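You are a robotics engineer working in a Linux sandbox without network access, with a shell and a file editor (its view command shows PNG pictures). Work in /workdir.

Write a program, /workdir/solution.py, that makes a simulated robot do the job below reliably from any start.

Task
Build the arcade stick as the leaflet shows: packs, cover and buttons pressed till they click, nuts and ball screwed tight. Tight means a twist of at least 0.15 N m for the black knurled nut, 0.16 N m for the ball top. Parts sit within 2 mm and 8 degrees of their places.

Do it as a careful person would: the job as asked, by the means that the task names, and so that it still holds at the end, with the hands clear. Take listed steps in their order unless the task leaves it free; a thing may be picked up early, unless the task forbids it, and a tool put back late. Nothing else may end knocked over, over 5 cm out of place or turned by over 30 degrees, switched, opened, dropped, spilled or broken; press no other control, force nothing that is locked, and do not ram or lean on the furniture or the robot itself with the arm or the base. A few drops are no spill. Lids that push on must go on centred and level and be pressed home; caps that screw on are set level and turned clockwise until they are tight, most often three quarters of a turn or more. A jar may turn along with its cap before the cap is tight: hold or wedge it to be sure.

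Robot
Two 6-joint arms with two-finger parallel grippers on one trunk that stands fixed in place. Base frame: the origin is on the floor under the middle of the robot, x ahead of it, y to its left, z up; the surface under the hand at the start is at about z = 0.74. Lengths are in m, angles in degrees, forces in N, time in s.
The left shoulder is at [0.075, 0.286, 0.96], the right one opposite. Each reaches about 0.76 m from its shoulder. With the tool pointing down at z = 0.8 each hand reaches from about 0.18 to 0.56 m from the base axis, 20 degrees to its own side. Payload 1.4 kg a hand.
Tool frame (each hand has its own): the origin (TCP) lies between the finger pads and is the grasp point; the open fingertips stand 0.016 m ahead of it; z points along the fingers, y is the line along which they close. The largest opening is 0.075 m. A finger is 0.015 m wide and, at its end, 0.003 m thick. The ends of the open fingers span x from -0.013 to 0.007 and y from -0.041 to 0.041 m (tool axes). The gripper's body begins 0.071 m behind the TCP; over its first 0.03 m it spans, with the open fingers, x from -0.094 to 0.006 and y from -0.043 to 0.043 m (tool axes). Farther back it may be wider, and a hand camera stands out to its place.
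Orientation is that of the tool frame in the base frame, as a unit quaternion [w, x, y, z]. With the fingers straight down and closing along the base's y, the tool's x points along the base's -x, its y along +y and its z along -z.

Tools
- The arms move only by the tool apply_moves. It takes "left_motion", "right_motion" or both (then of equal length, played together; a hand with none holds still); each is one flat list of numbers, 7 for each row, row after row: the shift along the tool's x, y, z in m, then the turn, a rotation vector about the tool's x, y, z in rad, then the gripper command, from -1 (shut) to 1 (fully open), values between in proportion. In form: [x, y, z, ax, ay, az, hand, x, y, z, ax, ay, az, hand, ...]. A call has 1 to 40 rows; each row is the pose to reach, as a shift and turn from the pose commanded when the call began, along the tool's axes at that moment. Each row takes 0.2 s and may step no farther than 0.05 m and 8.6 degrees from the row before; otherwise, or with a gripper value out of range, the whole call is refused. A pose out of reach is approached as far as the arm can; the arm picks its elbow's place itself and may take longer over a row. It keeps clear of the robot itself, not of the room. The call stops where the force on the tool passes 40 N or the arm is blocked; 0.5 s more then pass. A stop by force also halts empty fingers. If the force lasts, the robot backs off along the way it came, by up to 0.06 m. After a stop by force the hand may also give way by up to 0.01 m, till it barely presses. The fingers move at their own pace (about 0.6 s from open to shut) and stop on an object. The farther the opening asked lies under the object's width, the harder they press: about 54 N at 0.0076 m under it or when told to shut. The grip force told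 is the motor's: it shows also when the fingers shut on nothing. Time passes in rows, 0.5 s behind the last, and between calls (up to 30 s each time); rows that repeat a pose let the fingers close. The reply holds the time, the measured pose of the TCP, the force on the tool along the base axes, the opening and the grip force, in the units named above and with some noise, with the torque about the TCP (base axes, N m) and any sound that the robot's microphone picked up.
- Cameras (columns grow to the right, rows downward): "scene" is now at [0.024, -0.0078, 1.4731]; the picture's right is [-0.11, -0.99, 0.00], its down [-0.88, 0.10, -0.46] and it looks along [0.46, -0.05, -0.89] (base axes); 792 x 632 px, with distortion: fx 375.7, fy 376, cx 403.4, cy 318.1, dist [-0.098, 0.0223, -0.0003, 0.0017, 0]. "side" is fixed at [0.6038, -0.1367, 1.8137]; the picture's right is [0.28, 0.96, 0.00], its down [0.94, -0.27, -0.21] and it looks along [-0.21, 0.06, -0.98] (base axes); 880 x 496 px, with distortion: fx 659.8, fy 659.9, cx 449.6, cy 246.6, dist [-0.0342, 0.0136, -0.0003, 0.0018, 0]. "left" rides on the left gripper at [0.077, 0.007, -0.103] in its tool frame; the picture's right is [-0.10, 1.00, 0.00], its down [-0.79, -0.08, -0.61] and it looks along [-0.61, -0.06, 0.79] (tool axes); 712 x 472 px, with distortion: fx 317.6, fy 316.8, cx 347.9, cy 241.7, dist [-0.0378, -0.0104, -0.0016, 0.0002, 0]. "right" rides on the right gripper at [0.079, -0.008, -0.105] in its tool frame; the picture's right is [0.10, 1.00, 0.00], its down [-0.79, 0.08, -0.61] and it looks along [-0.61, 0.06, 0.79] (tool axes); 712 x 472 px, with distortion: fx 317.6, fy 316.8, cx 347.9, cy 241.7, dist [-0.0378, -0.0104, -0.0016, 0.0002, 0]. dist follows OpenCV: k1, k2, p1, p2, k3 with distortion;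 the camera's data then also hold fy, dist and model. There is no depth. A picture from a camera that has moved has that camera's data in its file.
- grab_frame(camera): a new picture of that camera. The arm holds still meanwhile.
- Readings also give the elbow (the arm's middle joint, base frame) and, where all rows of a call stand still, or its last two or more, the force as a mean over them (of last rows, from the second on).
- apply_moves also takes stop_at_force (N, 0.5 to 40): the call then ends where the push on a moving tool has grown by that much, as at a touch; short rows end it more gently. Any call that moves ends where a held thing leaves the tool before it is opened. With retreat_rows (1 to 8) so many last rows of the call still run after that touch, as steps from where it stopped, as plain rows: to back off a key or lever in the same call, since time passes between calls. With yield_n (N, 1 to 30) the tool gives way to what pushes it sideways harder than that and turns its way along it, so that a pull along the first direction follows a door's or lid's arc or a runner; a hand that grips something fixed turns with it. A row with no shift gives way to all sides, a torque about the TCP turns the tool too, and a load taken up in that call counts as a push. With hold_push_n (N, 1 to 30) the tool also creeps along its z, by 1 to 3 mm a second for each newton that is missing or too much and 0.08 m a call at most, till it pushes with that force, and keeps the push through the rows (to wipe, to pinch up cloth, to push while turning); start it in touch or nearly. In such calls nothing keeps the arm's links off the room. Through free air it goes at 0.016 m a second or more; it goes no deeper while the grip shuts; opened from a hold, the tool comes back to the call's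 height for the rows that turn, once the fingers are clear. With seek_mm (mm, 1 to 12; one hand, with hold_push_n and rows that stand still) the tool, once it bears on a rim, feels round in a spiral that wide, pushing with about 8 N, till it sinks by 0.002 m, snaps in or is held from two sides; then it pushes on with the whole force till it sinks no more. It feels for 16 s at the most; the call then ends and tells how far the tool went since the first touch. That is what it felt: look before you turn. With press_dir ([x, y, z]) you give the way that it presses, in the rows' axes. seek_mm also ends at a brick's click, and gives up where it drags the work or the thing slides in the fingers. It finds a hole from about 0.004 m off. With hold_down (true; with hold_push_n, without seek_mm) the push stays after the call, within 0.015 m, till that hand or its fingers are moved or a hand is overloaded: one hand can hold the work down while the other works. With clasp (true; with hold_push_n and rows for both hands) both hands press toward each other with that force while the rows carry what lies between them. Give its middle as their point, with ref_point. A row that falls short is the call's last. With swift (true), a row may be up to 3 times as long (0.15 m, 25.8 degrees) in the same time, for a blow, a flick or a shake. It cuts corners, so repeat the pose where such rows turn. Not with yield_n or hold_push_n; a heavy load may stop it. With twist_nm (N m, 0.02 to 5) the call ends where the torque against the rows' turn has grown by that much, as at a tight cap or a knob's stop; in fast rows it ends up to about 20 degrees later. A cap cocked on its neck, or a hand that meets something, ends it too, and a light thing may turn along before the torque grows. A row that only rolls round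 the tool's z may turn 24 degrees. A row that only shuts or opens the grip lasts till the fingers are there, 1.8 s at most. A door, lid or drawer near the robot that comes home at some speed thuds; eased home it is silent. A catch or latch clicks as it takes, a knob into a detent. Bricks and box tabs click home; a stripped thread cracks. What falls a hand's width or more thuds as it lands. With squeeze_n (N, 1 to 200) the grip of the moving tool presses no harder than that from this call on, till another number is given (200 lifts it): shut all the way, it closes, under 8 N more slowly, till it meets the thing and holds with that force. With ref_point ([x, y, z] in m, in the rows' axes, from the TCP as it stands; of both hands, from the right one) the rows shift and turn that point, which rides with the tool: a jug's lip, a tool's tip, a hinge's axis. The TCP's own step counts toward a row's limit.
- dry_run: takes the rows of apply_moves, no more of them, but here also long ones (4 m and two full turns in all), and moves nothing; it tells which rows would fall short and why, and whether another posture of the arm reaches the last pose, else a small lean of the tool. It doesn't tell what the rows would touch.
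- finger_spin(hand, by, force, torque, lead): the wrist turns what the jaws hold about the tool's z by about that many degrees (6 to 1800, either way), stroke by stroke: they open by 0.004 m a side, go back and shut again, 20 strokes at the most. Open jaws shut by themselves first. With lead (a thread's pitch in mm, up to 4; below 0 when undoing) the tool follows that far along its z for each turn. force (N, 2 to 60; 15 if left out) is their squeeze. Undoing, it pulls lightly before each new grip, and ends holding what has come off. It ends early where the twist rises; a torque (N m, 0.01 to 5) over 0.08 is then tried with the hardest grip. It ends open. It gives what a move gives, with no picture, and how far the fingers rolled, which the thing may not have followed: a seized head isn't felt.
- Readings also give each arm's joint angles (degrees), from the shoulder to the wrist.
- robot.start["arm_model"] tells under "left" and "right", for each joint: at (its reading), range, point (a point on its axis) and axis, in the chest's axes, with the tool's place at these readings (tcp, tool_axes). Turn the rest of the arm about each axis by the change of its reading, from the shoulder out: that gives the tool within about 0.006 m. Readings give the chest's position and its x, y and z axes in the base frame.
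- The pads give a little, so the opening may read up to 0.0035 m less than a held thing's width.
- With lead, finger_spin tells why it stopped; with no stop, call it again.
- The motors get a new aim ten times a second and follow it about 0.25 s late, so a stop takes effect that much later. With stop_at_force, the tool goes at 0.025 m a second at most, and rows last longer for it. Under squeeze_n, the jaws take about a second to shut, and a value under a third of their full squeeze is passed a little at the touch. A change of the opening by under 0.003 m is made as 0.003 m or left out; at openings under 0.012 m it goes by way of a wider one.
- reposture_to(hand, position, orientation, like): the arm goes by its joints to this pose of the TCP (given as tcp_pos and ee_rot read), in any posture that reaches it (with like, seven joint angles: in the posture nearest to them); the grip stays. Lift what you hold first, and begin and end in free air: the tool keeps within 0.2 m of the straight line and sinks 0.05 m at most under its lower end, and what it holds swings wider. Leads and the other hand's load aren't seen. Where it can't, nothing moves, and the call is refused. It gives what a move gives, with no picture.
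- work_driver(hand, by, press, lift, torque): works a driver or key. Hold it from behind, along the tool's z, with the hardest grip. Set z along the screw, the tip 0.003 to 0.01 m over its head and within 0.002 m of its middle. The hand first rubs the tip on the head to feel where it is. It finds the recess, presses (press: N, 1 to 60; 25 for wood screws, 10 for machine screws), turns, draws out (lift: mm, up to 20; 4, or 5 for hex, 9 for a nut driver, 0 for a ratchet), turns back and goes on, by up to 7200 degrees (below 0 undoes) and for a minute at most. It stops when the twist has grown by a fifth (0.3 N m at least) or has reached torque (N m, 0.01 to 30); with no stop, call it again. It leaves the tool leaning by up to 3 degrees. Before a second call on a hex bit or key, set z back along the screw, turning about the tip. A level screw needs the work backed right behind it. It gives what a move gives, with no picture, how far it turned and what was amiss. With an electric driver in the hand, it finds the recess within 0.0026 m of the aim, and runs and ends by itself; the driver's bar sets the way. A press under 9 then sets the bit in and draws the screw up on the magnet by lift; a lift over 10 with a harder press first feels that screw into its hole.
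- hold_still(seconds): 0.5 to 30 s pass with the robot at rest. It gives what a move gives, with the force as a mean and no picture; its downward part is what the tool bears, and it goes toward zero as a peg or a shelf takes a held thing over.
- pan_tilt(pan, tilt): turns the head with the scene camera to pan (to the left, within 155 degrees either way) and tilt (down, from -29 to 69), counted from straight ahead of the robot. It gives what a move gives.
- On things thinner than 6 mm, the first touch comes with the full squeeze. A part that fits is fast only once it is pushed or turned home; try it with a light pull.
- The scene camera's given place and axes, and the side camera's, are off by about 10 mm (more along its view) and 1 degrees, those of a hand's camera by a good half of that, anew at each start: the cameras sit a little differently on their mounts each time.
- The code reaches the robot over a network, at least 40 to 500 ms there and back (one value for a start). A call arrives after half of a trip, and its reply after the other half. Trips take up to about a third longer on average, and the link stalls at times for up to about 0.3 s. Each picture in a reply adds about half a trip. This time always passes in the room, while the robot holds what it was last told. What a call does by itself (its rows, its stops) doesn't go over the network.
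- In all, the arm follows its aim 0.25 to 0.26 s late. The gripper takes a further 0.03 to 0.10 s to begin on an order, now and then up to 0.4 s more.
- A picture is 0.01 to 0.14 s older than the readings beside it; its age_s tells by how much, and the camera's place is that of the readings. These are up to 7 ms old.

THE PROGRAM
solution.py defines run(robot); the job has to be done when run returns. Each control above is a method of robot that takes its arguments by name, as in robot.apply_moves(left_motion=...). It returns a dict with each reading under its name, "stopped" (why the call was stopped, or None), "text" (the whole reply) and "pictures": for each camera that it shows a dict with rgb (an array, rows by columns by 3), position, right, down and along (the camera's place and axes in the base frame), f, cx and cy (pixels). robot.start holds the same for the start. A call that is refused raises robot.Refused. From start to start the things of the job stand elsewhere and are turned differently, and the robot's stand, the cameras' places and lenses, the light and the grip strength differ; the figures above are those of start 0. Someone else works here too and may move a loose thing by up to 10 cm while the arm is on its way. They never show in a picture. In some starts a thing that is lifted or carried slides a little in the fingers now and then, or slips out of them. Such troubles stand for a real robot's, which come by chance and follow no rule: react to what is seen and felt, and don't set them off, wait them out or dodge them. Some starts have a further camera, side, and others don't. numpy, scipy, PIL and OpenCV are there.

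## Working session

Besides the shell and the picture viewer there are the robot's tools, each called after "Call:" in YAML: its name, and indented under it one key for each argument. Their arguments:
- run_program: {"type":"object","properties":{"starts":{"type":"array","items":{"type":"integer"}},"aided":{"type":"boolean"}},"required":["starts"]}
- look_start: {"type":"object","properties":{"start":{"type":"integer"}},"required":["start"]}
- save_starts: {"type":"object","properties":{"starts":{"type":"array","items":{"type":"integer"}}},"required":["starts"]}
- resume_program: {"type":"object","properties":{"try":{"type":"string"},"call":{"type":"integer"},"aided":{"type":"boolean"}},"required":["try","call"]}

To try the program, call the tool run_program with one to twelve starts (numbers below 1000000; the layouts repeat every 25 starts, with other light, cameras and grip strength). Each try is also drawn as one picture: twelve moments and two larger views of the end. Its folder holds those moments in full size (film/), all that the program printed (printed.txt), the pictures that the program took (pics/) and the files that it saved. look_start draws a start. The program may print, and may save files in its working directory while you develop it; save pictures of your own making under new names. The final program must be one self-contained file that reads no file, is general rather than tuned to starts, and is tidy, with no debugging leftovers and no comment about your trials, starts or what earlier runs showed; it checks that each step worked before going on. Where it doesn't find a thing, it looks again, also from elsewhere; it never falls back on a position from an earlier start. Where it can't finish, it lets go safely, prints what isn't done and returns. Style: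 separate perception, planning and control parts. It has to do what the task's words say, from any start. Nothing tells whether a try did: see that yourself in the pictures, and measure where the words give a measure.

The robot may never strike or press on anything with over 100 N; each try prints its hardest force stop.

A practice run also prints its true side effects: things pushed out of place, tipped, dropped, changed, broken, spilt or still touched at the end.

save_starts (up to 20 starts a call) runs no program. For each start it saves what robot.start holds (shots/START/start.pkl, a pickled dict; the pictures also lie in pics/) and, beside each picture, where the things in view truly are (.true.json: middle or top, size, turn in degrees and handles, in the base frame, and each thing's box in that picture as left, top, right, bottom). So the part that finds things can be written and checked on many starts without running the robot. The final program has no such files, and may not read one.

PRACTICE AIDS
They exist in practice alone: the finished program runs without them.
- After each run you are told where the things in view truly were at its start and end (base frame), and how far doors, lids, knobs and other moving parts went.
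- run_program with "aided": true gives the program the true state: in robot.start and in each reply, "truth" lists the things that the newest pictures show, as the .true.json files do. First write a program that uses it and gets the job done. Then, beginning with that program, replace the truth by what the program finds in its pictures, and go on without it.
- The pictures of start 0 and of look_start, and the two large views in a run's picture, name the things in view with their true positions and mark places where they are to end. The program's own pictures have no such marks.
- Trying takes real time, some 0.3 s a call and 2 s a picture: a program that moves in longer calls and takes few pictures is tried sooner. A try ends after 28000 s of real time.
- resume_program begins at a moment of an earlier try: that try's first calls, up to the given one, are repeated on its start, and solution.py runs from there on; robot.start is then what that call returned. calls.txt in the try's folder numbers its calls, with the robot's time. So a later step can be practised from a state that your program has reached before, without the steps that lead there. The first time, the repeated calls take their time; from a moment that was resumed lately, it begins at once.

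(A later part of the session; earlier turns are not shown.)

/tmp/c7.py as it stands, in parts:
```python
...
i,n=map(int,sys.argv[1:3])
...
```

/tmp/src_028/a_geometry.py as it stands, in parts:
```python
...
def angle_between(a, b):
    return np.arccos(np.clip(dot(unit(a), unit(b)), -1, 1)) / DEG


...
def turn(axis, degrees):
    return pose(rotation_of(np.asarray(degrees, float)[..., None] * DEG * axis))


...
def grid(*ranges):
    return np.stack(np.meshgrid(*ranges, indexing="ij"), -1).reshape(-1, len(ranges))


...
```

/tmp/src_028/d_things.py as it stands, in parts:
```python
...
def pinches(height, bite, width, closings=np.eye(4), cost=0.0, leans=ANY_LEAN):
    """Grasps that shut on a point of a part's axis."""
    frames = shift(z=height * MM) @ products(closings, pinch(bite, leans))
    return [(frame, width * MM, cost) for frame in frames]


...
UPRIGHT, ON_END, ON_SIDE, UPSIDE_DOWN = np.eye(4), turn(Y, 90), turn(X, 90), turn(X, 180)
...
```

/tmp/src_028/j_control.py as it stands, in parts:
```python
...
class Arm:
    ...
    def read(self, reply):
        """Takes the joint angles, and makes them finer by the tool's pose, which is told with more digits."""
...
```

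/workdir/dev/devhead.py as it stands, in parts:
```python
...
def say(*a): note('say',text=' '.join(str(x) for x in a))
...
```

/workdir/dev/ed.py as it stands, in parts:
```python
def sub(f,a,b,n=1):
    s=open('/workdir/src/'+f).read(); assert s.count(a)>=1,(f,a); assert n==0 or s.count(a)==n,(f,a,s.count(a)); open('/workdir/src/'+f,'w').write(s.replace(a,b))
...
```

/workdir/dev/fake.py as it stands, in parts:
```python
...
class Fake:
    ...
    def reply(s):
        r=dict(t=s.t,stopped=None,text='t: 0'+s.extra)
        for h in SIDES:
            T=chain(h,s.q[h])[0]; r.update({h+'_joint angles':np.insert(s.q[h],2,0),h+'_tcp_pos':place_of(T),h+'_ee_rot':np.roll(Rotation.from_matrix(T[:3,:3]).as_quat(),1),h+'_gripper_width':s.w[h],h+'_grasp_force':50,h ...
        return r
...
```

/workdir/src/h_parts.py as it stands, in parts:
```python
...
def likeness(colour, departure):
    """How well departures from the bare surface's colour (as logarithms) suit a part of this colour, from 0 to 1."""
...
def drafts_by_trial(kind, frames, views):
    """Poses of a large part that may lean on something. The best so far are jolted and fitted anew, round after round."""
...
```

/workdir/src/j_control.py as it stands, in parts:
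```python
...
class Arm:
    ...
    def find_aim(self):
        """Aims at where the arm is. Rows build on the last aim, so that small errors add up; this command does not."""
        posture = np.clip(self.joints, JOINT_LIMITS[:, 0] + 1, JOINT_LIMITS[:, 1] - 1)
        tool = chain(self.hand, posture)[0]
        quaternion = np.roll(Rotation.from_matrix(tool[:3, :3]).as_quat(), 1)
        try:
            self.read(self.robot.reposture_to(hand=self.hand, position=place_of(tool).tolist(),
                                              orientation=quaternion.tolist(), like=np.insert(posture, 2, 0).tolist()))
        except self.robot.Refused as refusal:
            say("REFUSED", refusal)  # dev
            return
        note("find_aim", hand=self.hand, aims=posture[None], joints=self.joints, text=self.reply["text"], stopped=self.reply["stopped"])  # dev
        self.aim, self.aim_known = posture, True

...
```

```bash
cd /workdir; awk 'length>135{print FILENAME": "FNR": "length": "$0}' solution.py; sed -n 1,24p solution.py; sed -n 946,956p solution.py; sed -n 2278,2290p solution.py
```

```text
solution.py: 528: 137:             pinches(0, 8, 35) + pinches(0, 4, 35, cost=1.5) + pinches(0, 8, 35, turn(X, [-40, -20, 20, 40]), 0.7), 24, [UPRIGHT, ON_END])
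solution.py: 1146: 137:     small = cv2.GaussianBlur(cv2.resize(stack, None, fx=1 / coarse, fy=1 / coarse, interpolation=cv2.INTER_AREA), (0, 0), width / coarse)
solution.py: 1213: 143:         self.like = np.max([likeness(colour, departure) for colour in (kind.colour, kind.label) if colour], 0).astype(np.float32) * self.usable
solution.py: 1426: 138:         drafts += [(drafts[0][0], frame) for frame in drafts_by_trial(part.kind, [frame for _, frame in drafts], part.views[-2:] + views)]
solution.py: 1690: 140:         costs = askew / 15 + angle_between(first - second, closings) / 10 + 4 * np.exp(-bite / 2.5) + ((offset - 1) / 4) ** 2 + endward ** 2
solution.py: 1737: 137:         yaw, pitch, lean, side, distance = grid(np.arange(0, 360, 20), range(-20, 51, 14), (-22, 0, 22), (-0.08, 0, 0.08), (0.2, 0.26)).T
solution.py: 1995: 139:         self.opening, self.squeeze, self.force = (reply[f"{self.hand}_{name}"] for name in ("gripper_width", "grasp_force", "wrist_force"))
"""Builds the arcade stick that the leaflet shows.

The file has five parts: geometry and models, perception, planning, control, and the job itself.
Lengths are in metres and angles in degrees. A pose is a 4 x 4 matrix; most helpers take stacks of them.
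"""
import copy
import itertools
from collections import Counter
from contextlib import suppress
from dataclasses import dataclass, field, replace

import cv2
import numpy as np
from scipy.optimize import linear_sum_assignment
from scipy.spatial.transform import Rotation

cv2.setNumThreads(1)

# ======================================================================================================================
# Geometry
# ======================================================================================================================

MM = 1e-3
DEG = np.pi / 180
                break


# ======================================================================================================================
# What is known of the bench
# ======================================================================================================================

@dataclass(eq=False)
class Part:
    """A part is loose, held or mounted. `views` are the close views of it where it lies, and `rivals` other poses that
    they allow; `unseen` are the directions in which a ball's bore may yet be; `turned` is how far it has been screwed."""
                self.part.frame = self.load
                self.world.lose(self.part)
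                self.part = None
        if self.part is None:
            self.grip(self.arm.opening + 2 * RELEASE_GAP)
        self.arm.play(self.rising(np.clip(FREE_AIR - self.tool[2, 3], 0, 0.045)))
# ======================================================================================================================
# The job: finding the case and the parts
# ======================================================================================================================

HEAD_POSES = [(0, 58), (15, 52), (-15, 52), (0, 66)]
CLOSE_VIEW, WIDE_VIEW = 0.155, 0.26
```

```bash
cd /workdir; grep -n "pinches(0, 8, 35) + pinches(0, 4, 35" -B2 -A1 src/*.py; grep -n "small = cv2.GaussianBlur(cv2.resize(stack" -B3 -A3 src/*.py; grep -n "self.like = np.max" -B2 -A2 src/*.py; grep -n "drafts += \[(drafts\[0\]" -B2 -A2 src/*.py; grep -n "costs = askew / 15" -B2 -A2 src/*.py; grep -n "yaw, pitch, lean, side, distance = grid" -B1 -A1 src/*.py; grep -n "self.opening, self.squeeze, self.force" -B3 -A2 src/*.py; tail -c 200 src/j_control.py | cat -A | tail -4; head -c 300 src/k_scout.py | cat -A | head -4; for f in src/*.py; do echo $f $(tail -n 3 $f | awk '{printf "%d ", length}') / $(head -n 3 $f | awk '{printf "%d ", length}'); done
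```

```text
src/d_things.py-166-              pinches(0, 3.5, 38) + pinches(0, -0.3, 38, cost=3), 24, [UPRIGHT])
src/d_things.py-167-BALL = Kind("ball top", "red", Shape([ball(BALL_RADIUS, -17.1)], tint=TINTS["red"]),
src/d_things.py:168:            pinches(0, 8, 35) + pinches(0, 4, 35, cost=1.5) + pinches(0, 8, 35, turn(X, [-40, -20, 20, 40]), 0.7), 24, [UPRIGHT, ON_END])
src/d_things.py-169-BUTTONS = {colour: button(colour, 15) for colour in ("red", "yellow", "green", "blue")}
src/h_parts.py-26-    weights = weights.astype(np.float32)[..., None]
src/h_parts.py-27-    stack = np.dstack([image.reshape(weights.shape[:2] + (-1,)) * weights, weights]).astype(np.float32)
src/h_parts.py-28-    coarse = max(1, int(width / 2))
src/h_parts.py:29:    small = cv2.GaussianBlur(cv2.resize(stack, None, fx=1 / coarse, fy=1 / coarse, interpolation=cv2.INTER_AREA), (0, 0), width / coarse)
src/h_parts.py-30-    stack = cv2.resize(small, stack.shape[1::-1])
src/h_parts.py-31-    return (stack[..., :-1] / (stack[..., -1:] + 1e-4)).reshape(image.shape)
src/h_parts.py-32-
src/h_parts.py-94-        departure = np.log(sample(self.picture.light, pixels) + DARK_NOISE) - sample(overview.ground, cells, cv2.INTER_NEAREST)
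src/h_parts.py-95-        self.usable = (self.picture.is_free(pixels, free) & self.picture.is_free(cells, overview.usable(kind))).astype(np.float32)
src/h_parts.py:96:        self.like = np.max([likeness(colour, departure) for colour in (kind.colour, kind.label) if colour], 0).astype(np.float32) * self.usable
src/h_parts.py-97-
src/h_parts.py-98-    def flattened(self, points):
src/h_parts.py-307-    verdict = recognise(drafts, views)
src/h_parts.py-308-    if world.may_have_tumbled(part.kind) and (verdict.score < BEYOND_DOUBT or abs(verdict.frame[2, 2]) < 0.99):
src/h_parts.py:309:        drafts += [(drafts[0][0], frame) for frame in drafts_by_trial(part.kind, [frame for _, frame in drafts], part.views[-2:] + views)]
src/h_parts.py-310-        verdict = recognise(drafts, views)
src/h_parts.py-311-    if part.views:
src/h_parts.py:312:        drafts += [(drafts[0][0], frame) for frame in [part.frame] + part.rivals]
src/h_parts.py-313-        known = recognise([draft for draft in drafts if gap(draft[1], part.frame)[0] < 12 * MM], part.views[-3:] + views)
src/h_parts.py-314-        if known.score > STILL_THERE and (known.score > verdict.score - 0.4 or gap(verdict.frame, known.frame)[0] < 5 * MM):
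src/i_planning.py-152-        proper = np.unique(axis_of(products(part.frame @ kind.spins, kind.grasps), 1).round(3), axis=0)
src/i_planning.py-153-        askew = np.arccos(abs(closings @ unit(proper).T).max(1).clip(0, 1)) / DEG
src/i_planning.py:154:        costs = askew / 15 + angle_between(first - second, closings) / 10 + 4 * np.exp(-bite / 2.5) + ((offset - 1) / 4) ** 2 + endward ** 2
src/i_planning.py-155-        widths, obstacles = np.ceil(np.ptp(along, axis=1) / MM) * MM, self.world.obstacles(self.hand, part)
src/i_planning.py-156-        costs[widths + 2 * ROUGH_GAP > FULL_OPENING] = np.inf
src/i_planning.py-201-        """Postures that differ widely and all show the case, in a handy order."""
src/i_planning.py:202:        yaw, pitch, lean, side, distance = grid(np.arange(0, 360, 20), range(-20, 51, 14), (-22, 0, 22), (-0.08, 0, 0.08), (0.2, 0.26)).T
src/i_planning.py-203-        attitudes, eye = tool_pose(np.zeros(3), yaw, pitch) @ turn(X, lean), place_of(self.calibration.mount())
src/j_control.py-47-        weights = np.repeat([1 / 3e-5, 1 / 6e-4], 3)
src/j_control.py-48-        slopes = np.vstack([jacobian(self.hand, rough) * DEG * weights[:, None], np.eye(6) / 0.03])
src/j_control.py-49-        self.joints = rough + np.linalg.lstsq(slopes, np.r_[miss * weights, np.zeros(6)], rcond=None)[0]
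src/j_control.py:50:        self.opening, self.squeeze, self.force = (reply[f"{self.hand}_{name}"] for name in ("gripper_width", "grasp_force", "wrist_force"))
src/j_control.py-51-        self.reply = reply  # dev
src/j_control.py-52-        self.clicks += any(line.startswith("heard") and ("snap" in line or "click" in line)
             self.part = None$
        if self.part is None:$
            self.grip(self.arm.opening + 2 * RELEASE_GAP)$
        self.arm.play(self.rising(np.clip(FREE_AIR - self.tool[2, 3], 0, 0.045)))$
# ======================================================================================================================$
# The job: finding the case and the parts$
# ======================================================================================================================$
$
src/a_geometry.py 101 0 0 / 50 0 96
src/b_arm.py 61 0 0 / 120 19 120
src/c_shapes.py 60 0 0 / 120 8 120
src/d_things.py 110 0 0 / 120 55 120
src/e_pictures.py 74 0 0 / 120 39 120
src/f_calibration.py 21 0 0 / 120 60 120
src/g_world.py 96 0 0 / 120 28 120
src/h_parts.py 81 0 0 / 120 23 120
src/i_planning.py 63 0 0 / 120 10 120
src/j_control.py 29 57 81 / 120 9 120
src/k_scout.py 21 27 20 / 120 41 120
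src/l_job.py 0 15 26 / 0 0 120
```

```bash
cd /workdir; cat > /tmp/ed1.py <<'EOF'
exec(open('dev/ed.py').read())
sub('d_things.py','''pinches(0, 8, 35) + pinches(0, 4, 35, cost=1.5) + pinches(0, 8, 35, turn(X, [-40, -20, 20, 40]), 0.7), 24, [UPRIGHT, ON_END])''','''pinches(0, 8, 35) + pinches(0, 4, 35, cost=1.5) + pinches(0, 8, 35, turn(X, [-40, -20, 20, 40]), 0.7),
            24, [UPRIGHT, ON_END])''')
sub('h_parts.py','''    small = cv2.GaussianBlur(cv2.resize(stack, None, fx=1 / coarse, fy=1 / coarse, interpolation=cv2.INTER_AREA), (0, 0), width / coarse)
    stack = cv2.resize(small, stack.shape[1::-1])
''','''    small = cv2.resize(stack, None, fx=1 / coarse, fy=1 / coarse, interpolation=cv2.INTER_AREA)
    stack = cv2.resize(cv2.GaussianBlur(small, (0, 0), width / coarse), stack.shape[1::-1])
''')
sub('h_parts.py','''        self.like = np.max([likeness(colour, departure) for colour in (kind.colour, kind.label) if colour], 0).astype(np.float32) * self.usable
''','''        likenesses = [likeness(colour, departure) for colour in (kind.colour, kind.label) if colour]
        self.like = np.max(likenesses, 0).astype(np.float32) * self.usable
''')
sub('h_parts.py','''        drafts += [(drafts[0][0], frame) for frame in drafts_by_trial(part.kind, [frame for _, frame in drafts], part.views[-2:] + views)]
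''','''        trials = drafts_by_trial(part.kind, [frame for _, frame in drafts], part.views[-2:] + views)
        drafts += [(drafts[0][0], frame) for frame in trials]
''')
sub('i_planning.py','''        costs = askew / 15 + angle_between(first - second, closings) / 10 + 4 * np.exp(-bite / 2.5) + ((offset - 1) / 4) ** 2 + endward ** 2
''','''        costs = askew / 15 + angle_between(first - second, closings) / 10
        costs += 4 * np.exp(-bite / 2.5) + ((offset - 1) / 4) ** 2 + endward ** 2
''')
sub('i_planning.py','''        yaw, pitch, lean, side, distance = grid(np.arange(0, 360, 20), range(-20, 51, 14), (-22, 0, 22), (-0.08, 0, 0.08), (0.2, 0.26)).T
''','''        choices = grid(np.arange(0, 360, 20), range(-20, 51, 14), (-22, 0, 22), (-0.08, 0, 0.08), (0.2, 0.26))
        yaw, pitch, lean, side, distance = choices.T
''')
sub('j_control.py','''        self.opening, self.squeeze, self.force = (reply[f"{self.hand}_{name}"] for name in ("gripper_width", "grasp_force", "wrist_force"))
''','''        self.opening, self.squeeze = reply[f"{self.hand}_gripper_width"], reply[f"{self.hand}_grasp_force"]
        self.force = reply[f"{self.hand}_wrist_force"]
''')
sub('j_control.py','''        except self.robot.Refused as refusal:
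            say("REFUSED", refusal)  # dev
''','''        except self.robot.Refused:
            say("REFUSED find_aim")  # dev
''')
sub('a_geometry.py','cv2.setNumThreads(1)\n\n#','cv2.setNumThreads(1)\n\n\n#')
for f in ('j_control.py','k_scout.py'):
    s=open('src/'+f).read().rstrip('\n')+'\n\n\n'; open('src/'+f,'w').write(s)
EOF
python3 /tmp/ed1.py; head -8 src/l_job.py; python3 dev/build.py final; python3 /tmp/unused.py; grep -n "^# ====" -A4 solution.py | awk 'NR<30' | cut -c1-90
```

```text
# ======================================================================================================================
# The job: building
# ======================================================================================================================

ATTEMPTS = 10
NUDGES = np.array([(1, 0, 0), (-1, 0, 0), (0, 1, 0), (0, -1, 0)]) * 0.8 * MM
2704 lines
def run
max line 135 0 long
[]
blank 955 @dataclass(eq=False)
blank 2484 # ======================================
20:# =====================================================================================
21-# Geometry
22:# =====================================================================================
23-
24-MM = 1e-3
25-DEG = np.pi / 180
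26-X, Y, Z = np.eye(3)
--
143:# ====================================================================================
144-# Model of the arms
145:# ====================================================================================
146-
147-SIDES = {"left": 1.0, "right": -1.0}
148-JOINT_LIMITS = np.array([[-148, 173], [-88, 118], [2, 175], [-88, 88], [2, 178], [-118
149-UPPER_ARM, FOREARM, FOREARM_BEND, WRIST, HAND, FINGER_BEND = 0.264, 0.245, 0.06, 0.074
--
217:# ====================================================================================
218-# Shapes
219:# ====================================================================================
220-
221-BRIGHT = np.ones(3) / 3
222-SMOOTH, CREASE, MARK = range(3)
223-EDGE = np.dtype([("point", float, 3), ("tangent", float, 3), ("outward", float, 3), ("
--
362:# ====================================================================================
363-# The hand and the things of the job (dimensions in mm)
364:# ====================================================================================
365-
366-TABLE_TOP, MAT_TOP, WASHER_STAND_TOP, CASE_TOP, PLATE_TOP = 0.740, 0.748, 0.7567, 0.79
```

```bash
cd /workdir; python3 - <<'EOF'
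s=open('src/l_job.py').read().lstrip('\n'); open('src/l_job.py','w').write(s)
s=open('src/g_world.py').read()
s=s.replace("====\n\n@dataclass(eq=False)","====\n\n\n@dataclass(eq=False)",1); open('src/g_world.py','w').write(s)
EOF
python3 dev/build.py final; python3 /tmp/unused.py; python3 dev/build.py dev/logonly.py; (time python3 dev/fake.py 1 2>&1 | tail -5) 2>&1 | cut -c1-200; cat dev/p2.sh; timeout 300 bash dev/p2.sh /tmp/c7.py 2>&1 | tail -20 | cut -c1-200
```

```text
2703 lines
def run
max line 135 0 long
[]
2797 lines
in place: ball top
in place: white button
in place: orange button
in place: white button
The arcade stick is built.

real	0m9.911s
user	0m10.111s
sys	0m0.474s
export OMP_NUM_THREADS=1 OPENBLAS_NUM_THREADS=1; s=$1; shift; (python3 $s 0 2 "$@" > /tmp/o0 2>&1 & python3 $s 1 2 "$@" > /tmp/o1 2>&1; wait); sort -s -n -k1,1 /tmp/o0 /tmp/o1
battery pack 1 0.0/0 cpu 1.1; encoder 1 0.0/0 cpu 0.6; bay cover 1 0.0/0 cpu 0.5; lever unit 1 0.0/0 cpu 0.7; knurled nut 1 0.0/0 cpu 0.9; shaft sleeve 1 0.0/0 cpu 0.9; dust washer 1 0.0/0 cpu 0.9; ba
[]
battery pack 1 0.0/0 cpu 1.1; encoder 1 0.0/0 cpu 0.6; bay cover 1 0.0/0 cpu 0.6; lever unit 1 0.0/0 cpu 1.0; knurled nut 1 0.0/0 cpu 1.1; shaft sleeve 1 0.0/0 cpu 0.7; dust washer 1 0.0/0 cpu 1.1; ba
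[]
```

```bash
cd /workdir; cat src/l_job.py src/k_scout.py
```

```text
# ======================================================================================================================
# The job: building
# ======================================================================================================================

ATTEMPTS = 10
NUDGES = np.array([(1, 0, 0), (-1, 0, 0), (0, 1, 0), (0, -1, 0)]) * 0.8 * MM
SEATED_WITHIN = 2.5 * MM
LEAST_SURETY = 0.25


class Builder:
    def __init__(self, robot):
        self.robot, self.world = robot, World()
        self.crew = Crew(robot, self.world)
        self.scout = Scout(robot, self.world, self.crew)
        self.mounted, self.tries, self.nudges, self.is_upset = {}, Counter(), itertools.cycle(NUDGES), False

    def route(self, part, step):
        return Route(self.world, self.crew.planners, part, step)

    # Getting a part into the hand -------------------------------------------------------------------------------------

    def take(self, part, route):
        """Hovers over the part and looks at it afresh till the grasp stands; gives the hand that took it, and the grasp."""
        kind, grasp = part.kind, route.grasp()
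        for _ in range(4):
            if grasp is None:
                break
            hand = self.crew.use(grasp.hand)
            say("take", kind.name, grasp.hand, "cost %.1f" % grasp.cost, "lean %.0f" % angle_between(axis_of(grasp.tool), -Z), "width", grasp.width, "rough", grasp.is_rough)  # dev
            hand.approach(grasp.tool, HOVER, grasp.opening)
            planned, before = grasp, part.frame
            if not self.scout.is_still_there(hand.look(), part):
                raise Mishap(f"the {kind.name} is no longer where it was")
            grasp = planned.following(kind, before, part.frame) or route.grasp(favoured=planned)
            if grasp is not None and planned.is_like(grasp.hand, grasp.tool):
                self.world.failed_grasps.append(grasp)
                hand.pick(part, grasp)
                self.world.failed_grasps.clear()
                return hand, grasp
        part.setbacks += 1
        if grasp is None and self.world.may_have_tumbled(kind):
            self.world.dismiss(part)
        raise Mishap(f"no hand can take the {kind.name}")

    def set_down(self, hand, route):
        choice = route.to_station(hand.name, inverse(hand.in_hand), hand.width)
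        if not np.isfinite(choice.cost):
            choice = route.to_mat(hand.name, hand.spheres(hand.width + 2 * RELEASE_GAP))
        if not np.isfinite(choice.cost):
            raise Mishap(f"there is no room to set the {hand.part.kind.name} down")
        say("set down", place_of(choice.tool) / MM, "cost %.1f" % choice.cost, "lean %.0f" % angle_between(axis_of(choice.tool), -Z), "tilt %.0f" % angle_between(axis_of(choice.tool @ hand.in_hand), Z))  # dev
        hand.approach(choice.tool, 0.025)
        hand.glide(moved(choice.tool, -3 * MM * Z), step=4 * MM)
        hand.let_go("loose", hand.load)
        hand.rise()

    def empty_hands(self):
        hand = self.crew.holder()
        if hand is not None:
            self.crew.use(hand.name)
            self.set_down(hand, self.route(hand.part, next(step for step in LEAFLET_STEPS if step.kind is hand.part.kind)))

    def fetch(self, step):
        """Gets a part for the step into a hand that can put it on its seat, if need be by way of the mat."""
        for _ in range(5):
            part = self.scout.locate(step.kind, self.world.case @ step.seat)
            route = self.route(part, step)
            hand, grasp = self.take(part, route)
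            hand.check_hold()
            if not grasp.is_rough and (self.scout.show(hand) if step.kind is BALL else hand.surety > LEAST_SURETY):
                held = hand.name, inverse(hand.in_hand), hand.width
                cost = route.to_seat(*held).cost
                if cost < REGRASP_COST or cost < route.to_station(*held).cost:
                    return hand, route
            self.set_down(hand, route)
        raise Mishap(f"the {step.kind.name} could not be turned the right way")

    # Putting it on its seat -------------------------------------------------------------------------------------------

    def hover(self, hand, route, step):
        """Brings the part over its seat and sees how it sits in the fingers; gives the pose that it is to come down to."""
        for _ in range(3):
            choice = route.to_seat(hand.name, inverse(hand.in_hand), hand.width)
            if not np.isfinite(choice.cost):
                break
            frame = moved(choice.tool @ hand.in_hand, -step.let_go * Z)
            say("hover", "cost %.1f" % choice.cost, "lean %.0f" % angle_between(axis_of(choice.tool), -Z))  # dev
            hand.approach(choice.tool, step.entry - step.let_go + 0.016)
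            if hand.check_hold():
                return frame
        raise Mishap(f"the {step.kind.name} has slid in the fingers")

    def insert(self, hand, step, frame):
        """Lowers the held part into its seat; tells whether it went in."""
        fastening, heights, clicks = step.fastening, step.stages(), hand.arm.clicks
        for top, bottom in zip(heights, heights[1:]):
            hand.lower(frame, top, bottom)
            height = offset_of(hand.load, frame)[2]
            say("lowered", "to %.1f" % (bottom / MM), offset_of(hand.load, frame) / PU, hand.arm.reply[hand.name + "_wrist_force"])  # dev
            if height > bottom + 3.5 * MM:
                break
        if height > step.caught or not hand.has_width():
            return False
        if isinstance(fastening, Thread):
            hand.wind(hand.planner.first_stroke(hand.part, moved(frame, step.let_go * Z), hand.in_hand, hand.width + 2 * RELEASE_GAP))
            return hand.is_held_down()
        if isinstance(fastening, Snap) and fastening.while_held:
            hand.push(fastening.force, clicks)
            return hand.arm.clicks > clicks
        return True

    def mount(self, step):
        hand, route = self.fetch(step)
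        part, clicks = hand.part, hand.arm.clicks
        for nudge in (np.zeros(3), np.zeros(3), next(self.nudges)):
            frame = self.hover(hand, route, step)
            if self.insert(hand, step, moved(frame, nudge)):
                self.mounted[step], part.turned = part, 0.0
                hand.let_go("mounted", self.world.case @ step.seat)
                part.is_fast = isinstance(step.fastening, Snap) and hand.arm.clicks > clicks
                hand.rise(HOVER + step.entry / 2)
                return
            hand.rise(step.entry + 0.016 - offset_of(hand.load, frame)[2])
        raise Mishap(f"the {step.kind.name} did not go in")

    def unmount(self, step):
        part = self.mounted.pop(step)
        part.state, part.is_fast = "loose", False
        self.scout.inspect(part)

    # Making it fast ---------------------------------------------------------------------------------------------------

    def press(self, part, step):
        """Presses on the part with the shut fingertips till it clicks."""
        hand, tool = self.crew.best(lambda hand: hand.planner.pressing_pose(part, hand.arm.joints), f"press the {part.kind.name}")
        clicks = hand.arm.clicks
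        say("press", hand.name, "lean %.0f" % angle_between(axis_of(tool), -Z))  # dev
        hand.approach(tool, step.let_go + 12 * MM, 0)
        hand.glide(moved(tool, (step.let_go + 7 * MM) * Z), settle=True)
        hand.glide(moved(tool, (step.let_go - 9 * MM) * Z), step=4 * MM)
        hand.push(step.fastening.force, clicks)
        part.is_fast = hand.arm.clicks > clicks
        hand.rise()

    def screw(self, part, thread):
        """Turns the part down its thread, stroke by stroke, till it has withstood the twist again and again."""
        hand, tools = self.crew.best(lambda hand: hand.planner.best_stroke(part, thread), f"turn the {part.kind.name}")
        opening, stops = thread.width * MM + 2 * STROKE_GAP, 0
        say("screw", hand.name, "sweep", STROKE_STEP * (len(tools) - 1), "lean %.0f" % angle_between(axis_of(tools[0]), -Z))  # dev
        hand.approach(tools[0], 0.045, opening)
        hand.look()
        hand.come_down(tools[0], 0.025, opening)
        while not part.is_fast and part.turned < 2 * thread.length:
            angle, withstood = hand.stroke(tools, thread)
            part.turned, stops = part.turned + angle, stops + 1 if withstood else 0
            part.is_fast = stops >= (2 if part.turned > 0.8 * thread.length else 5)
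            watch(hand, part)  # dev
        hand.grip(opening)
        hand.rise(0.045)
        self.scout.check_case()

    def is_seated(self, part, within=SEATED_WITHIN):
        """Looks whether the part lies on its seat, and from elsewhere if that is not plain."""
        eyes = []
        for _ in range(3):
            picture = self.scout.face(place_of(part.frame), CLOSE_VIEW + 0.015, 45, eyes, part).look()
            eyes.append(picture.eye)
            if height_on_seat(picture, part) < within:
                return True
        return False

    # The steps --------------------------------------------------------------------------------------------------------

    def take_stock(self, step):
        """Finds out how things stand after a mishap."""
        self.empty_hands()
        self.scout.check_case()
        if step in self.mounted and not self.is_seated(self.mounted[step], step.caught):
            self.unmount(step)
        if self.tries[step] % 3 == 0:
            self.scout.find_parts_afresh()

    def carry_out(self, step):
        """Does one step of the leaflet, or what is left of it after a mishap."""
        self.tries[step] += 1
        if self.tries[step] > 1:
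            self.take_stock(step)
        if step not in self.mounted:
            self.mount(step)
        part = self.mounted[step]
        if isinstance(step.fastening, Thread):
            self.screw(part, step.fastening)
        for _ in range(2):
            if isinstance(step.fastening, Snap) and not part.is_fast:
                self.press(part, step)
        if not (part.is_fast if isinstance(step.fastening, Snap) else self.is_seated(part)):
            self.unmount(step)
            raise Mishap(f"the {part.kind.name} is not home on its seat")
        if step.fastening and not part.is_fast:
            print(f"not sure: the {part.kind.name} is down on its seat, but the fingers slip before it feels tight")

    def persist(self, action, *arguments):
        """Takes an action up again after each mishap; tells whether it got done."""
        for _ in range(ATTEMPTS):
            try:
                if self.is_upset:
                    self.is_upset = False
                    self.crew.recover()
                action(*arguments)
                return True
            except (Mishap, self.robot.Refused, ValueError) as mishap:
                print(f"mishap: {mishap}")
                say("MISHAP", mishap, traceback.format_exc() if isinstance(mishap, ValueError) else "")  # dev
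                self.is_upset = True
        return False

    def build(self):
        steps = list(LEAFLET_STEPS)
        if self.persist(self.scout.survey):
            while steps and self.persist(self.carry_out, steps[0]):
                print(f"in place: {steps.pop(0).kind.name}")
        self.persist(self.empty_hands)
        self.persist(self.crew.park)
        print("not done: " + ", ".join(step.kind.name for step in steps) if steps else "The arcade stick is built.")


def run(robot):
    Builder(robot).build()
# ======================================================================================================================
# The job: finding the case and the parts
# ======================================================================================================================

HEAD_POSES = [(0, 58), (15, 52), (-15, 52), (0, 66)]
CLOSE_VIEW, WIDE_VIEW = 0.155, 0.26


class Crew:
    """The two hands. One works while the other keeps out of its way."""

    def __init__(self, robot, world):
        self.hands = {name: Hand(robot, name, world) for name in SIDES}
        self.planners = {name: hand.planner for name, hand in self.hands.items()}

    def use(self, name):
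        for other in self.hands.values():
            if other.name != name:
                other.park()
        return self.hands.get(name)

    def park(self):
        self.use(None)

    def recover(self):
        for hand in self.hands.values():
            if not hand.is_parked():
                hand.recover()

    def other(self, hand):
        return next(other for other in self.hands.values() if other is not hand)

    def holder(self):
        return next((hand for hand in self.hands.values() if hand.part is not None), None)

    def best(self, propose, what):
        """The hand that has the better proposal, and its pose."""
        choice = min((propose(hand) for hand in self.hands.values()), key=cost_of)
        if not np.isfinite(choice.cost):
            raise OutOfReach(f"no hand can {what}")
        return self.use(choice.hand), choice.tool


class Scout:
    """Keeps the world up to date: it takes pictures where they are needed."""

    def __init__(self, robot, world, crew):
        self.robot, self.world, self.crew = robot, world, crew
        self.head_poses = itertools.cycle(HEAD_POSES)

    def scene_picture(self):
        """A picture of the whole bench, with its camera placed by the case. The first one tells where the case is."""
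        self.crew.park()
        for pan, tilt in itertools.islice(self.head_poses, len(HEAD_POSES)):
            self.robot.pan_tilt(pan=pan, tilt=tilt)
            picture = Picture(self.robot.grab_frame(camera="scene")["pictures"]["scene"])
            guess = search_case(picture, picture.free, shift(0.475, 0, CASE_TOP), 0.25, range(-6, 7, 3))
            fit = fit_pose(CASE_FACE, [(picture, picture.free)], guess, belief(15, 1), reaches=(3, 2, 2))
            say("case", place_of(fit.frame) / MM, "support %.2f" % fit.support)  # dev
            if self.world.case is None and fit.support > 0.4:
                self.world.set_bench(standing(fit.frame))
                note("case", case=self.world.case)  # dev
            if self.world.case is not None and gap(fit.frame, self.world.case)[0] < 0.05:
                picture.camera = self.world.case @ inverse(fit.frame) @ picture.camera
                self.world.leaflet = find_leaflet(picture, self.world.bench)
                note("scene", picture=picture)  # dev
                return picture
        raise Mishap("the case was not found")

    def find_parts_afresh(self):
        picture = self.scene_picture()
        self.world.forget_loose_parts()
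        find_parts(self.world, picture, self.world.lacking(self.world.parts), 0.15)

    def survey(self):
        """Finds the case and the parts roughly, and calibrates each arm on the case."""
        self.find_parts_afresh()
        for name in SIDES:
            hand = self.crew.use(name)
            for posture in hand.planner.practice_views(hand.arm.joints, 6):
                hand.go_by_joints(posture)
                hand.look()
            if len(hand.calibration.sightings) < 4:
                raise Mishap(f"the {name} hand's camera did not find the case")

    def face(self, target, distance, slant, avoid=(), but=None):
        """Brings the camera of the handier hand to bear on a point."""
        hand, tool = self.crew.best(lambda hand: hand.planner.viewpoint(target, hand.arm.joints, distance, slant, Z, avoid, but),
                                    "look there")
        hand.go(tool, FULL_OPENING)
        return hand

    def check_case(self):
        self.face(place_of(self.world.case), WIDE_VIEW, 15).look(case_in_doubt=True)

    def examine(self, picture, part):
        """Brings a loose part and its neighbours up to date from a close view; tells whether the part is there."""
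        overview = Overview(self.world, picture)
        there = identify(overview, part)
        for other in self.world.loose_parts():
            if other is not part and not other.views and other in self.world.parts and shows_well(picture, other, part):
                if not identify(overview, other) and other.support < 0.4:
                    self.world.parts.remove(other)
        return there

    def is_still_there(self, picture, part):
        """Examines a part once more. Where one was missed before and then found again, it is just hard to see."""
        kind, place = part.kind, place_of(part.frame)
        there = self.examine(picture, part) or any(norm(place - other) < 4 * MM for other in self.world.missed_places)
        if not there:
            self.world.missed_places.append(place)
        return there and part.kind is kind

    def inspect(self, part):
        """Looks at a loose part from close by, and again from elsewhere unless it plainly stands there."""
        part.views, eyes, misses, supposed = [], [], 0, place_of(part.frame)
        with suppress(OutOfReach):
            while misses < 3 and len(eyes) < 5 and part in self.world.parts:
                picture = self.face(place_of(part.frame), CLOSE_VIEW + part.kind.shape.radius, 28, eyes, part).look()
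                eyes.append(picture.eye)
                if not self.examine(picture, part):
                    misses += 1
                elif not part.rivals and len(part.views) >= self.world.views_needed(part):
                    break
        if self.world.may_have_tumbled(part.kind) and norm(place_of(part.frame) - supposed) > part.kind.shape.radius:
            self.world.blanks.append((part.kind, supposed))
        if not part.views:
            self.world.dismiss(part)

    def confirmed(self, kind, seat):
        """Inspects what seems to lie on the case, where it is in the way, and then what may be of this kind, till one is."""
        for part in self.world.loose_parts():
            if not part.views and self.world.inside_case(place_of(part.frame)) > 0:
                self.inspect(part)
        while True:
            candidates = [part for part in self.world.loose_parts()
                          if part.kind is kind or not part.views and part.kind in self.world.lookalikes(kind)]
            if not candidates:
                return None
            part = min(candidates, key=lambda part: (part.kind is not kind, part.setbacks, gap(part.frame, seat)[0]))
            self.inspect(part)
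            if part.views and part.kind is kind:
                return part

    def search_pictures(self, kind):
        """Pictures of where such a part was last, of the whole bench, and of each stretch of it from close by."""
        last_places = [self.world.last_places.pop(kind)] if kind in self.world.last_places else []
        yield from self.wide_views(last_places)
        yield self.scene_picture(), 0.15
        yield from self.wide_views(self.world.stretches())

    def wide_views(self, places):
        for place in places:
            with suppress(OutOfReach):
                yield self.face(np.r_[place[:2], self.world.floor(place)], WIDE_VIEW, 10).look(), 0.3

    def locate(self, kind, seat):
        """A loose part of this kind that has just been seen from close by. One that has got lost is looked for first."""
        part, pictures = None if kind in self.world.last_places else self.confirmed(kind, seat), self.search_pictures(kind)
        while part is None:
            picture, least_score = next(pictures, (None, None))
            if picture is None:
                self.world.forget_loose_parts()
                raise Mishap(f"no {kind.name} was found")
            find_parts(self.world, picture, self.world.lacking(self.world.parts), least_score)
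            part = self.confirmed(kind, seat)
        return part

    def show(self, hand):
        """Shows the held ball to the other hand's camera to find its bore; tells whether it was found."""
        viewer, part = self.crew.other(hand), hand.part
        for _ in range(3):
            showing = hand.planner.showing_pose(hand.in_hand, hand.arm.joints, hand.spheres())
            if showing.tool is None:
                break
            hand.go(showing.tool)
            part.frame, self.world.raised_hands[hand.name] = hand.load, hand.tool
            view = viewer.planner.viewpoint(place_of(part.frame), viewer.arm.joints, 0.2, 20, -axis_of(part.frame))
            if view.tool is None:
                break
            viewer.go(view.tool, FULL_OPENING)
            picture = viewer.look()
            in_front = [hull for hull in hand.hulls()
                        if norm(hull.mean(0) - picture.eye) < norm(place_of(part.frame) - picture.eye) - 8 * MM]
            found = find_bore(part, picture, picture.without(in_front, 4), 10 * MM)
            hand.in_hand = pose((inverse(hand.tool) @ part.frame)[:3, :3], place_of(hand.in_hand))
            viewer.park()
            if found:
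                return True
        return False
```

```bash
cd /workdir; python3 dev/build.py final; cp solution.py /tmp/final_029.py; rm -rf /tmp/src_029; cp -r src /tmp/src_029; python3 /tmp/unused.py; grep -n "LEAFLET_STEPS =" -A22 src/d_things.py | cut -c1-170
```

```text
2703 lines
def run
max line 135 0 long
[]
219:LEAFLET_STEPS = [
220-    Step(BATTERY, BATTERY_BAY, 1, 8, 12, 2, 0, Snap(12, while_held=True), yaw=90),
221-    Step(ENCODER, ENCODER_BAY, 1, 8, 12, 2, 0, Snap(12, while_held=True), yaw=90),
222-    Step(COVER, COVER_PLACE, 7, 10, 4.5, -2, 1, Snap(26), yaw=90, tilts=(0, 5, 10, 15)),
223-    Step(LEVER, LEVER_HOLE, 8, 27, 3.5, -3, 0),
224-    *[Step(NUT, at, 10, 9, 13, 2, 5, Thread(2200, 0.26, 2, 4, 22, 200)) for at in STUDS],
225-    Step(SLEEVE, LEVER_HOLE, 17, 40, 23, 10, 10),
226-    Step(WASHER, LEVER_HOLE, 4, 29, 20, 7, 7),
227-    Step(BALL, LEVER_HOLE, 51, 9, 13, 2, 6, Thread(2200, 0.25, 2, 9, 35, 25)),
228-    *[Step(BUTTONS[colour], at, -6.5, 21, 14, 10, 10, Snap(14)) for colour, at in zip(
229-        "white orange white red yellow green blue green blue red yellow".split(), SMALL_HOLES + LARGE_HOLES)]]
230-
231-
```

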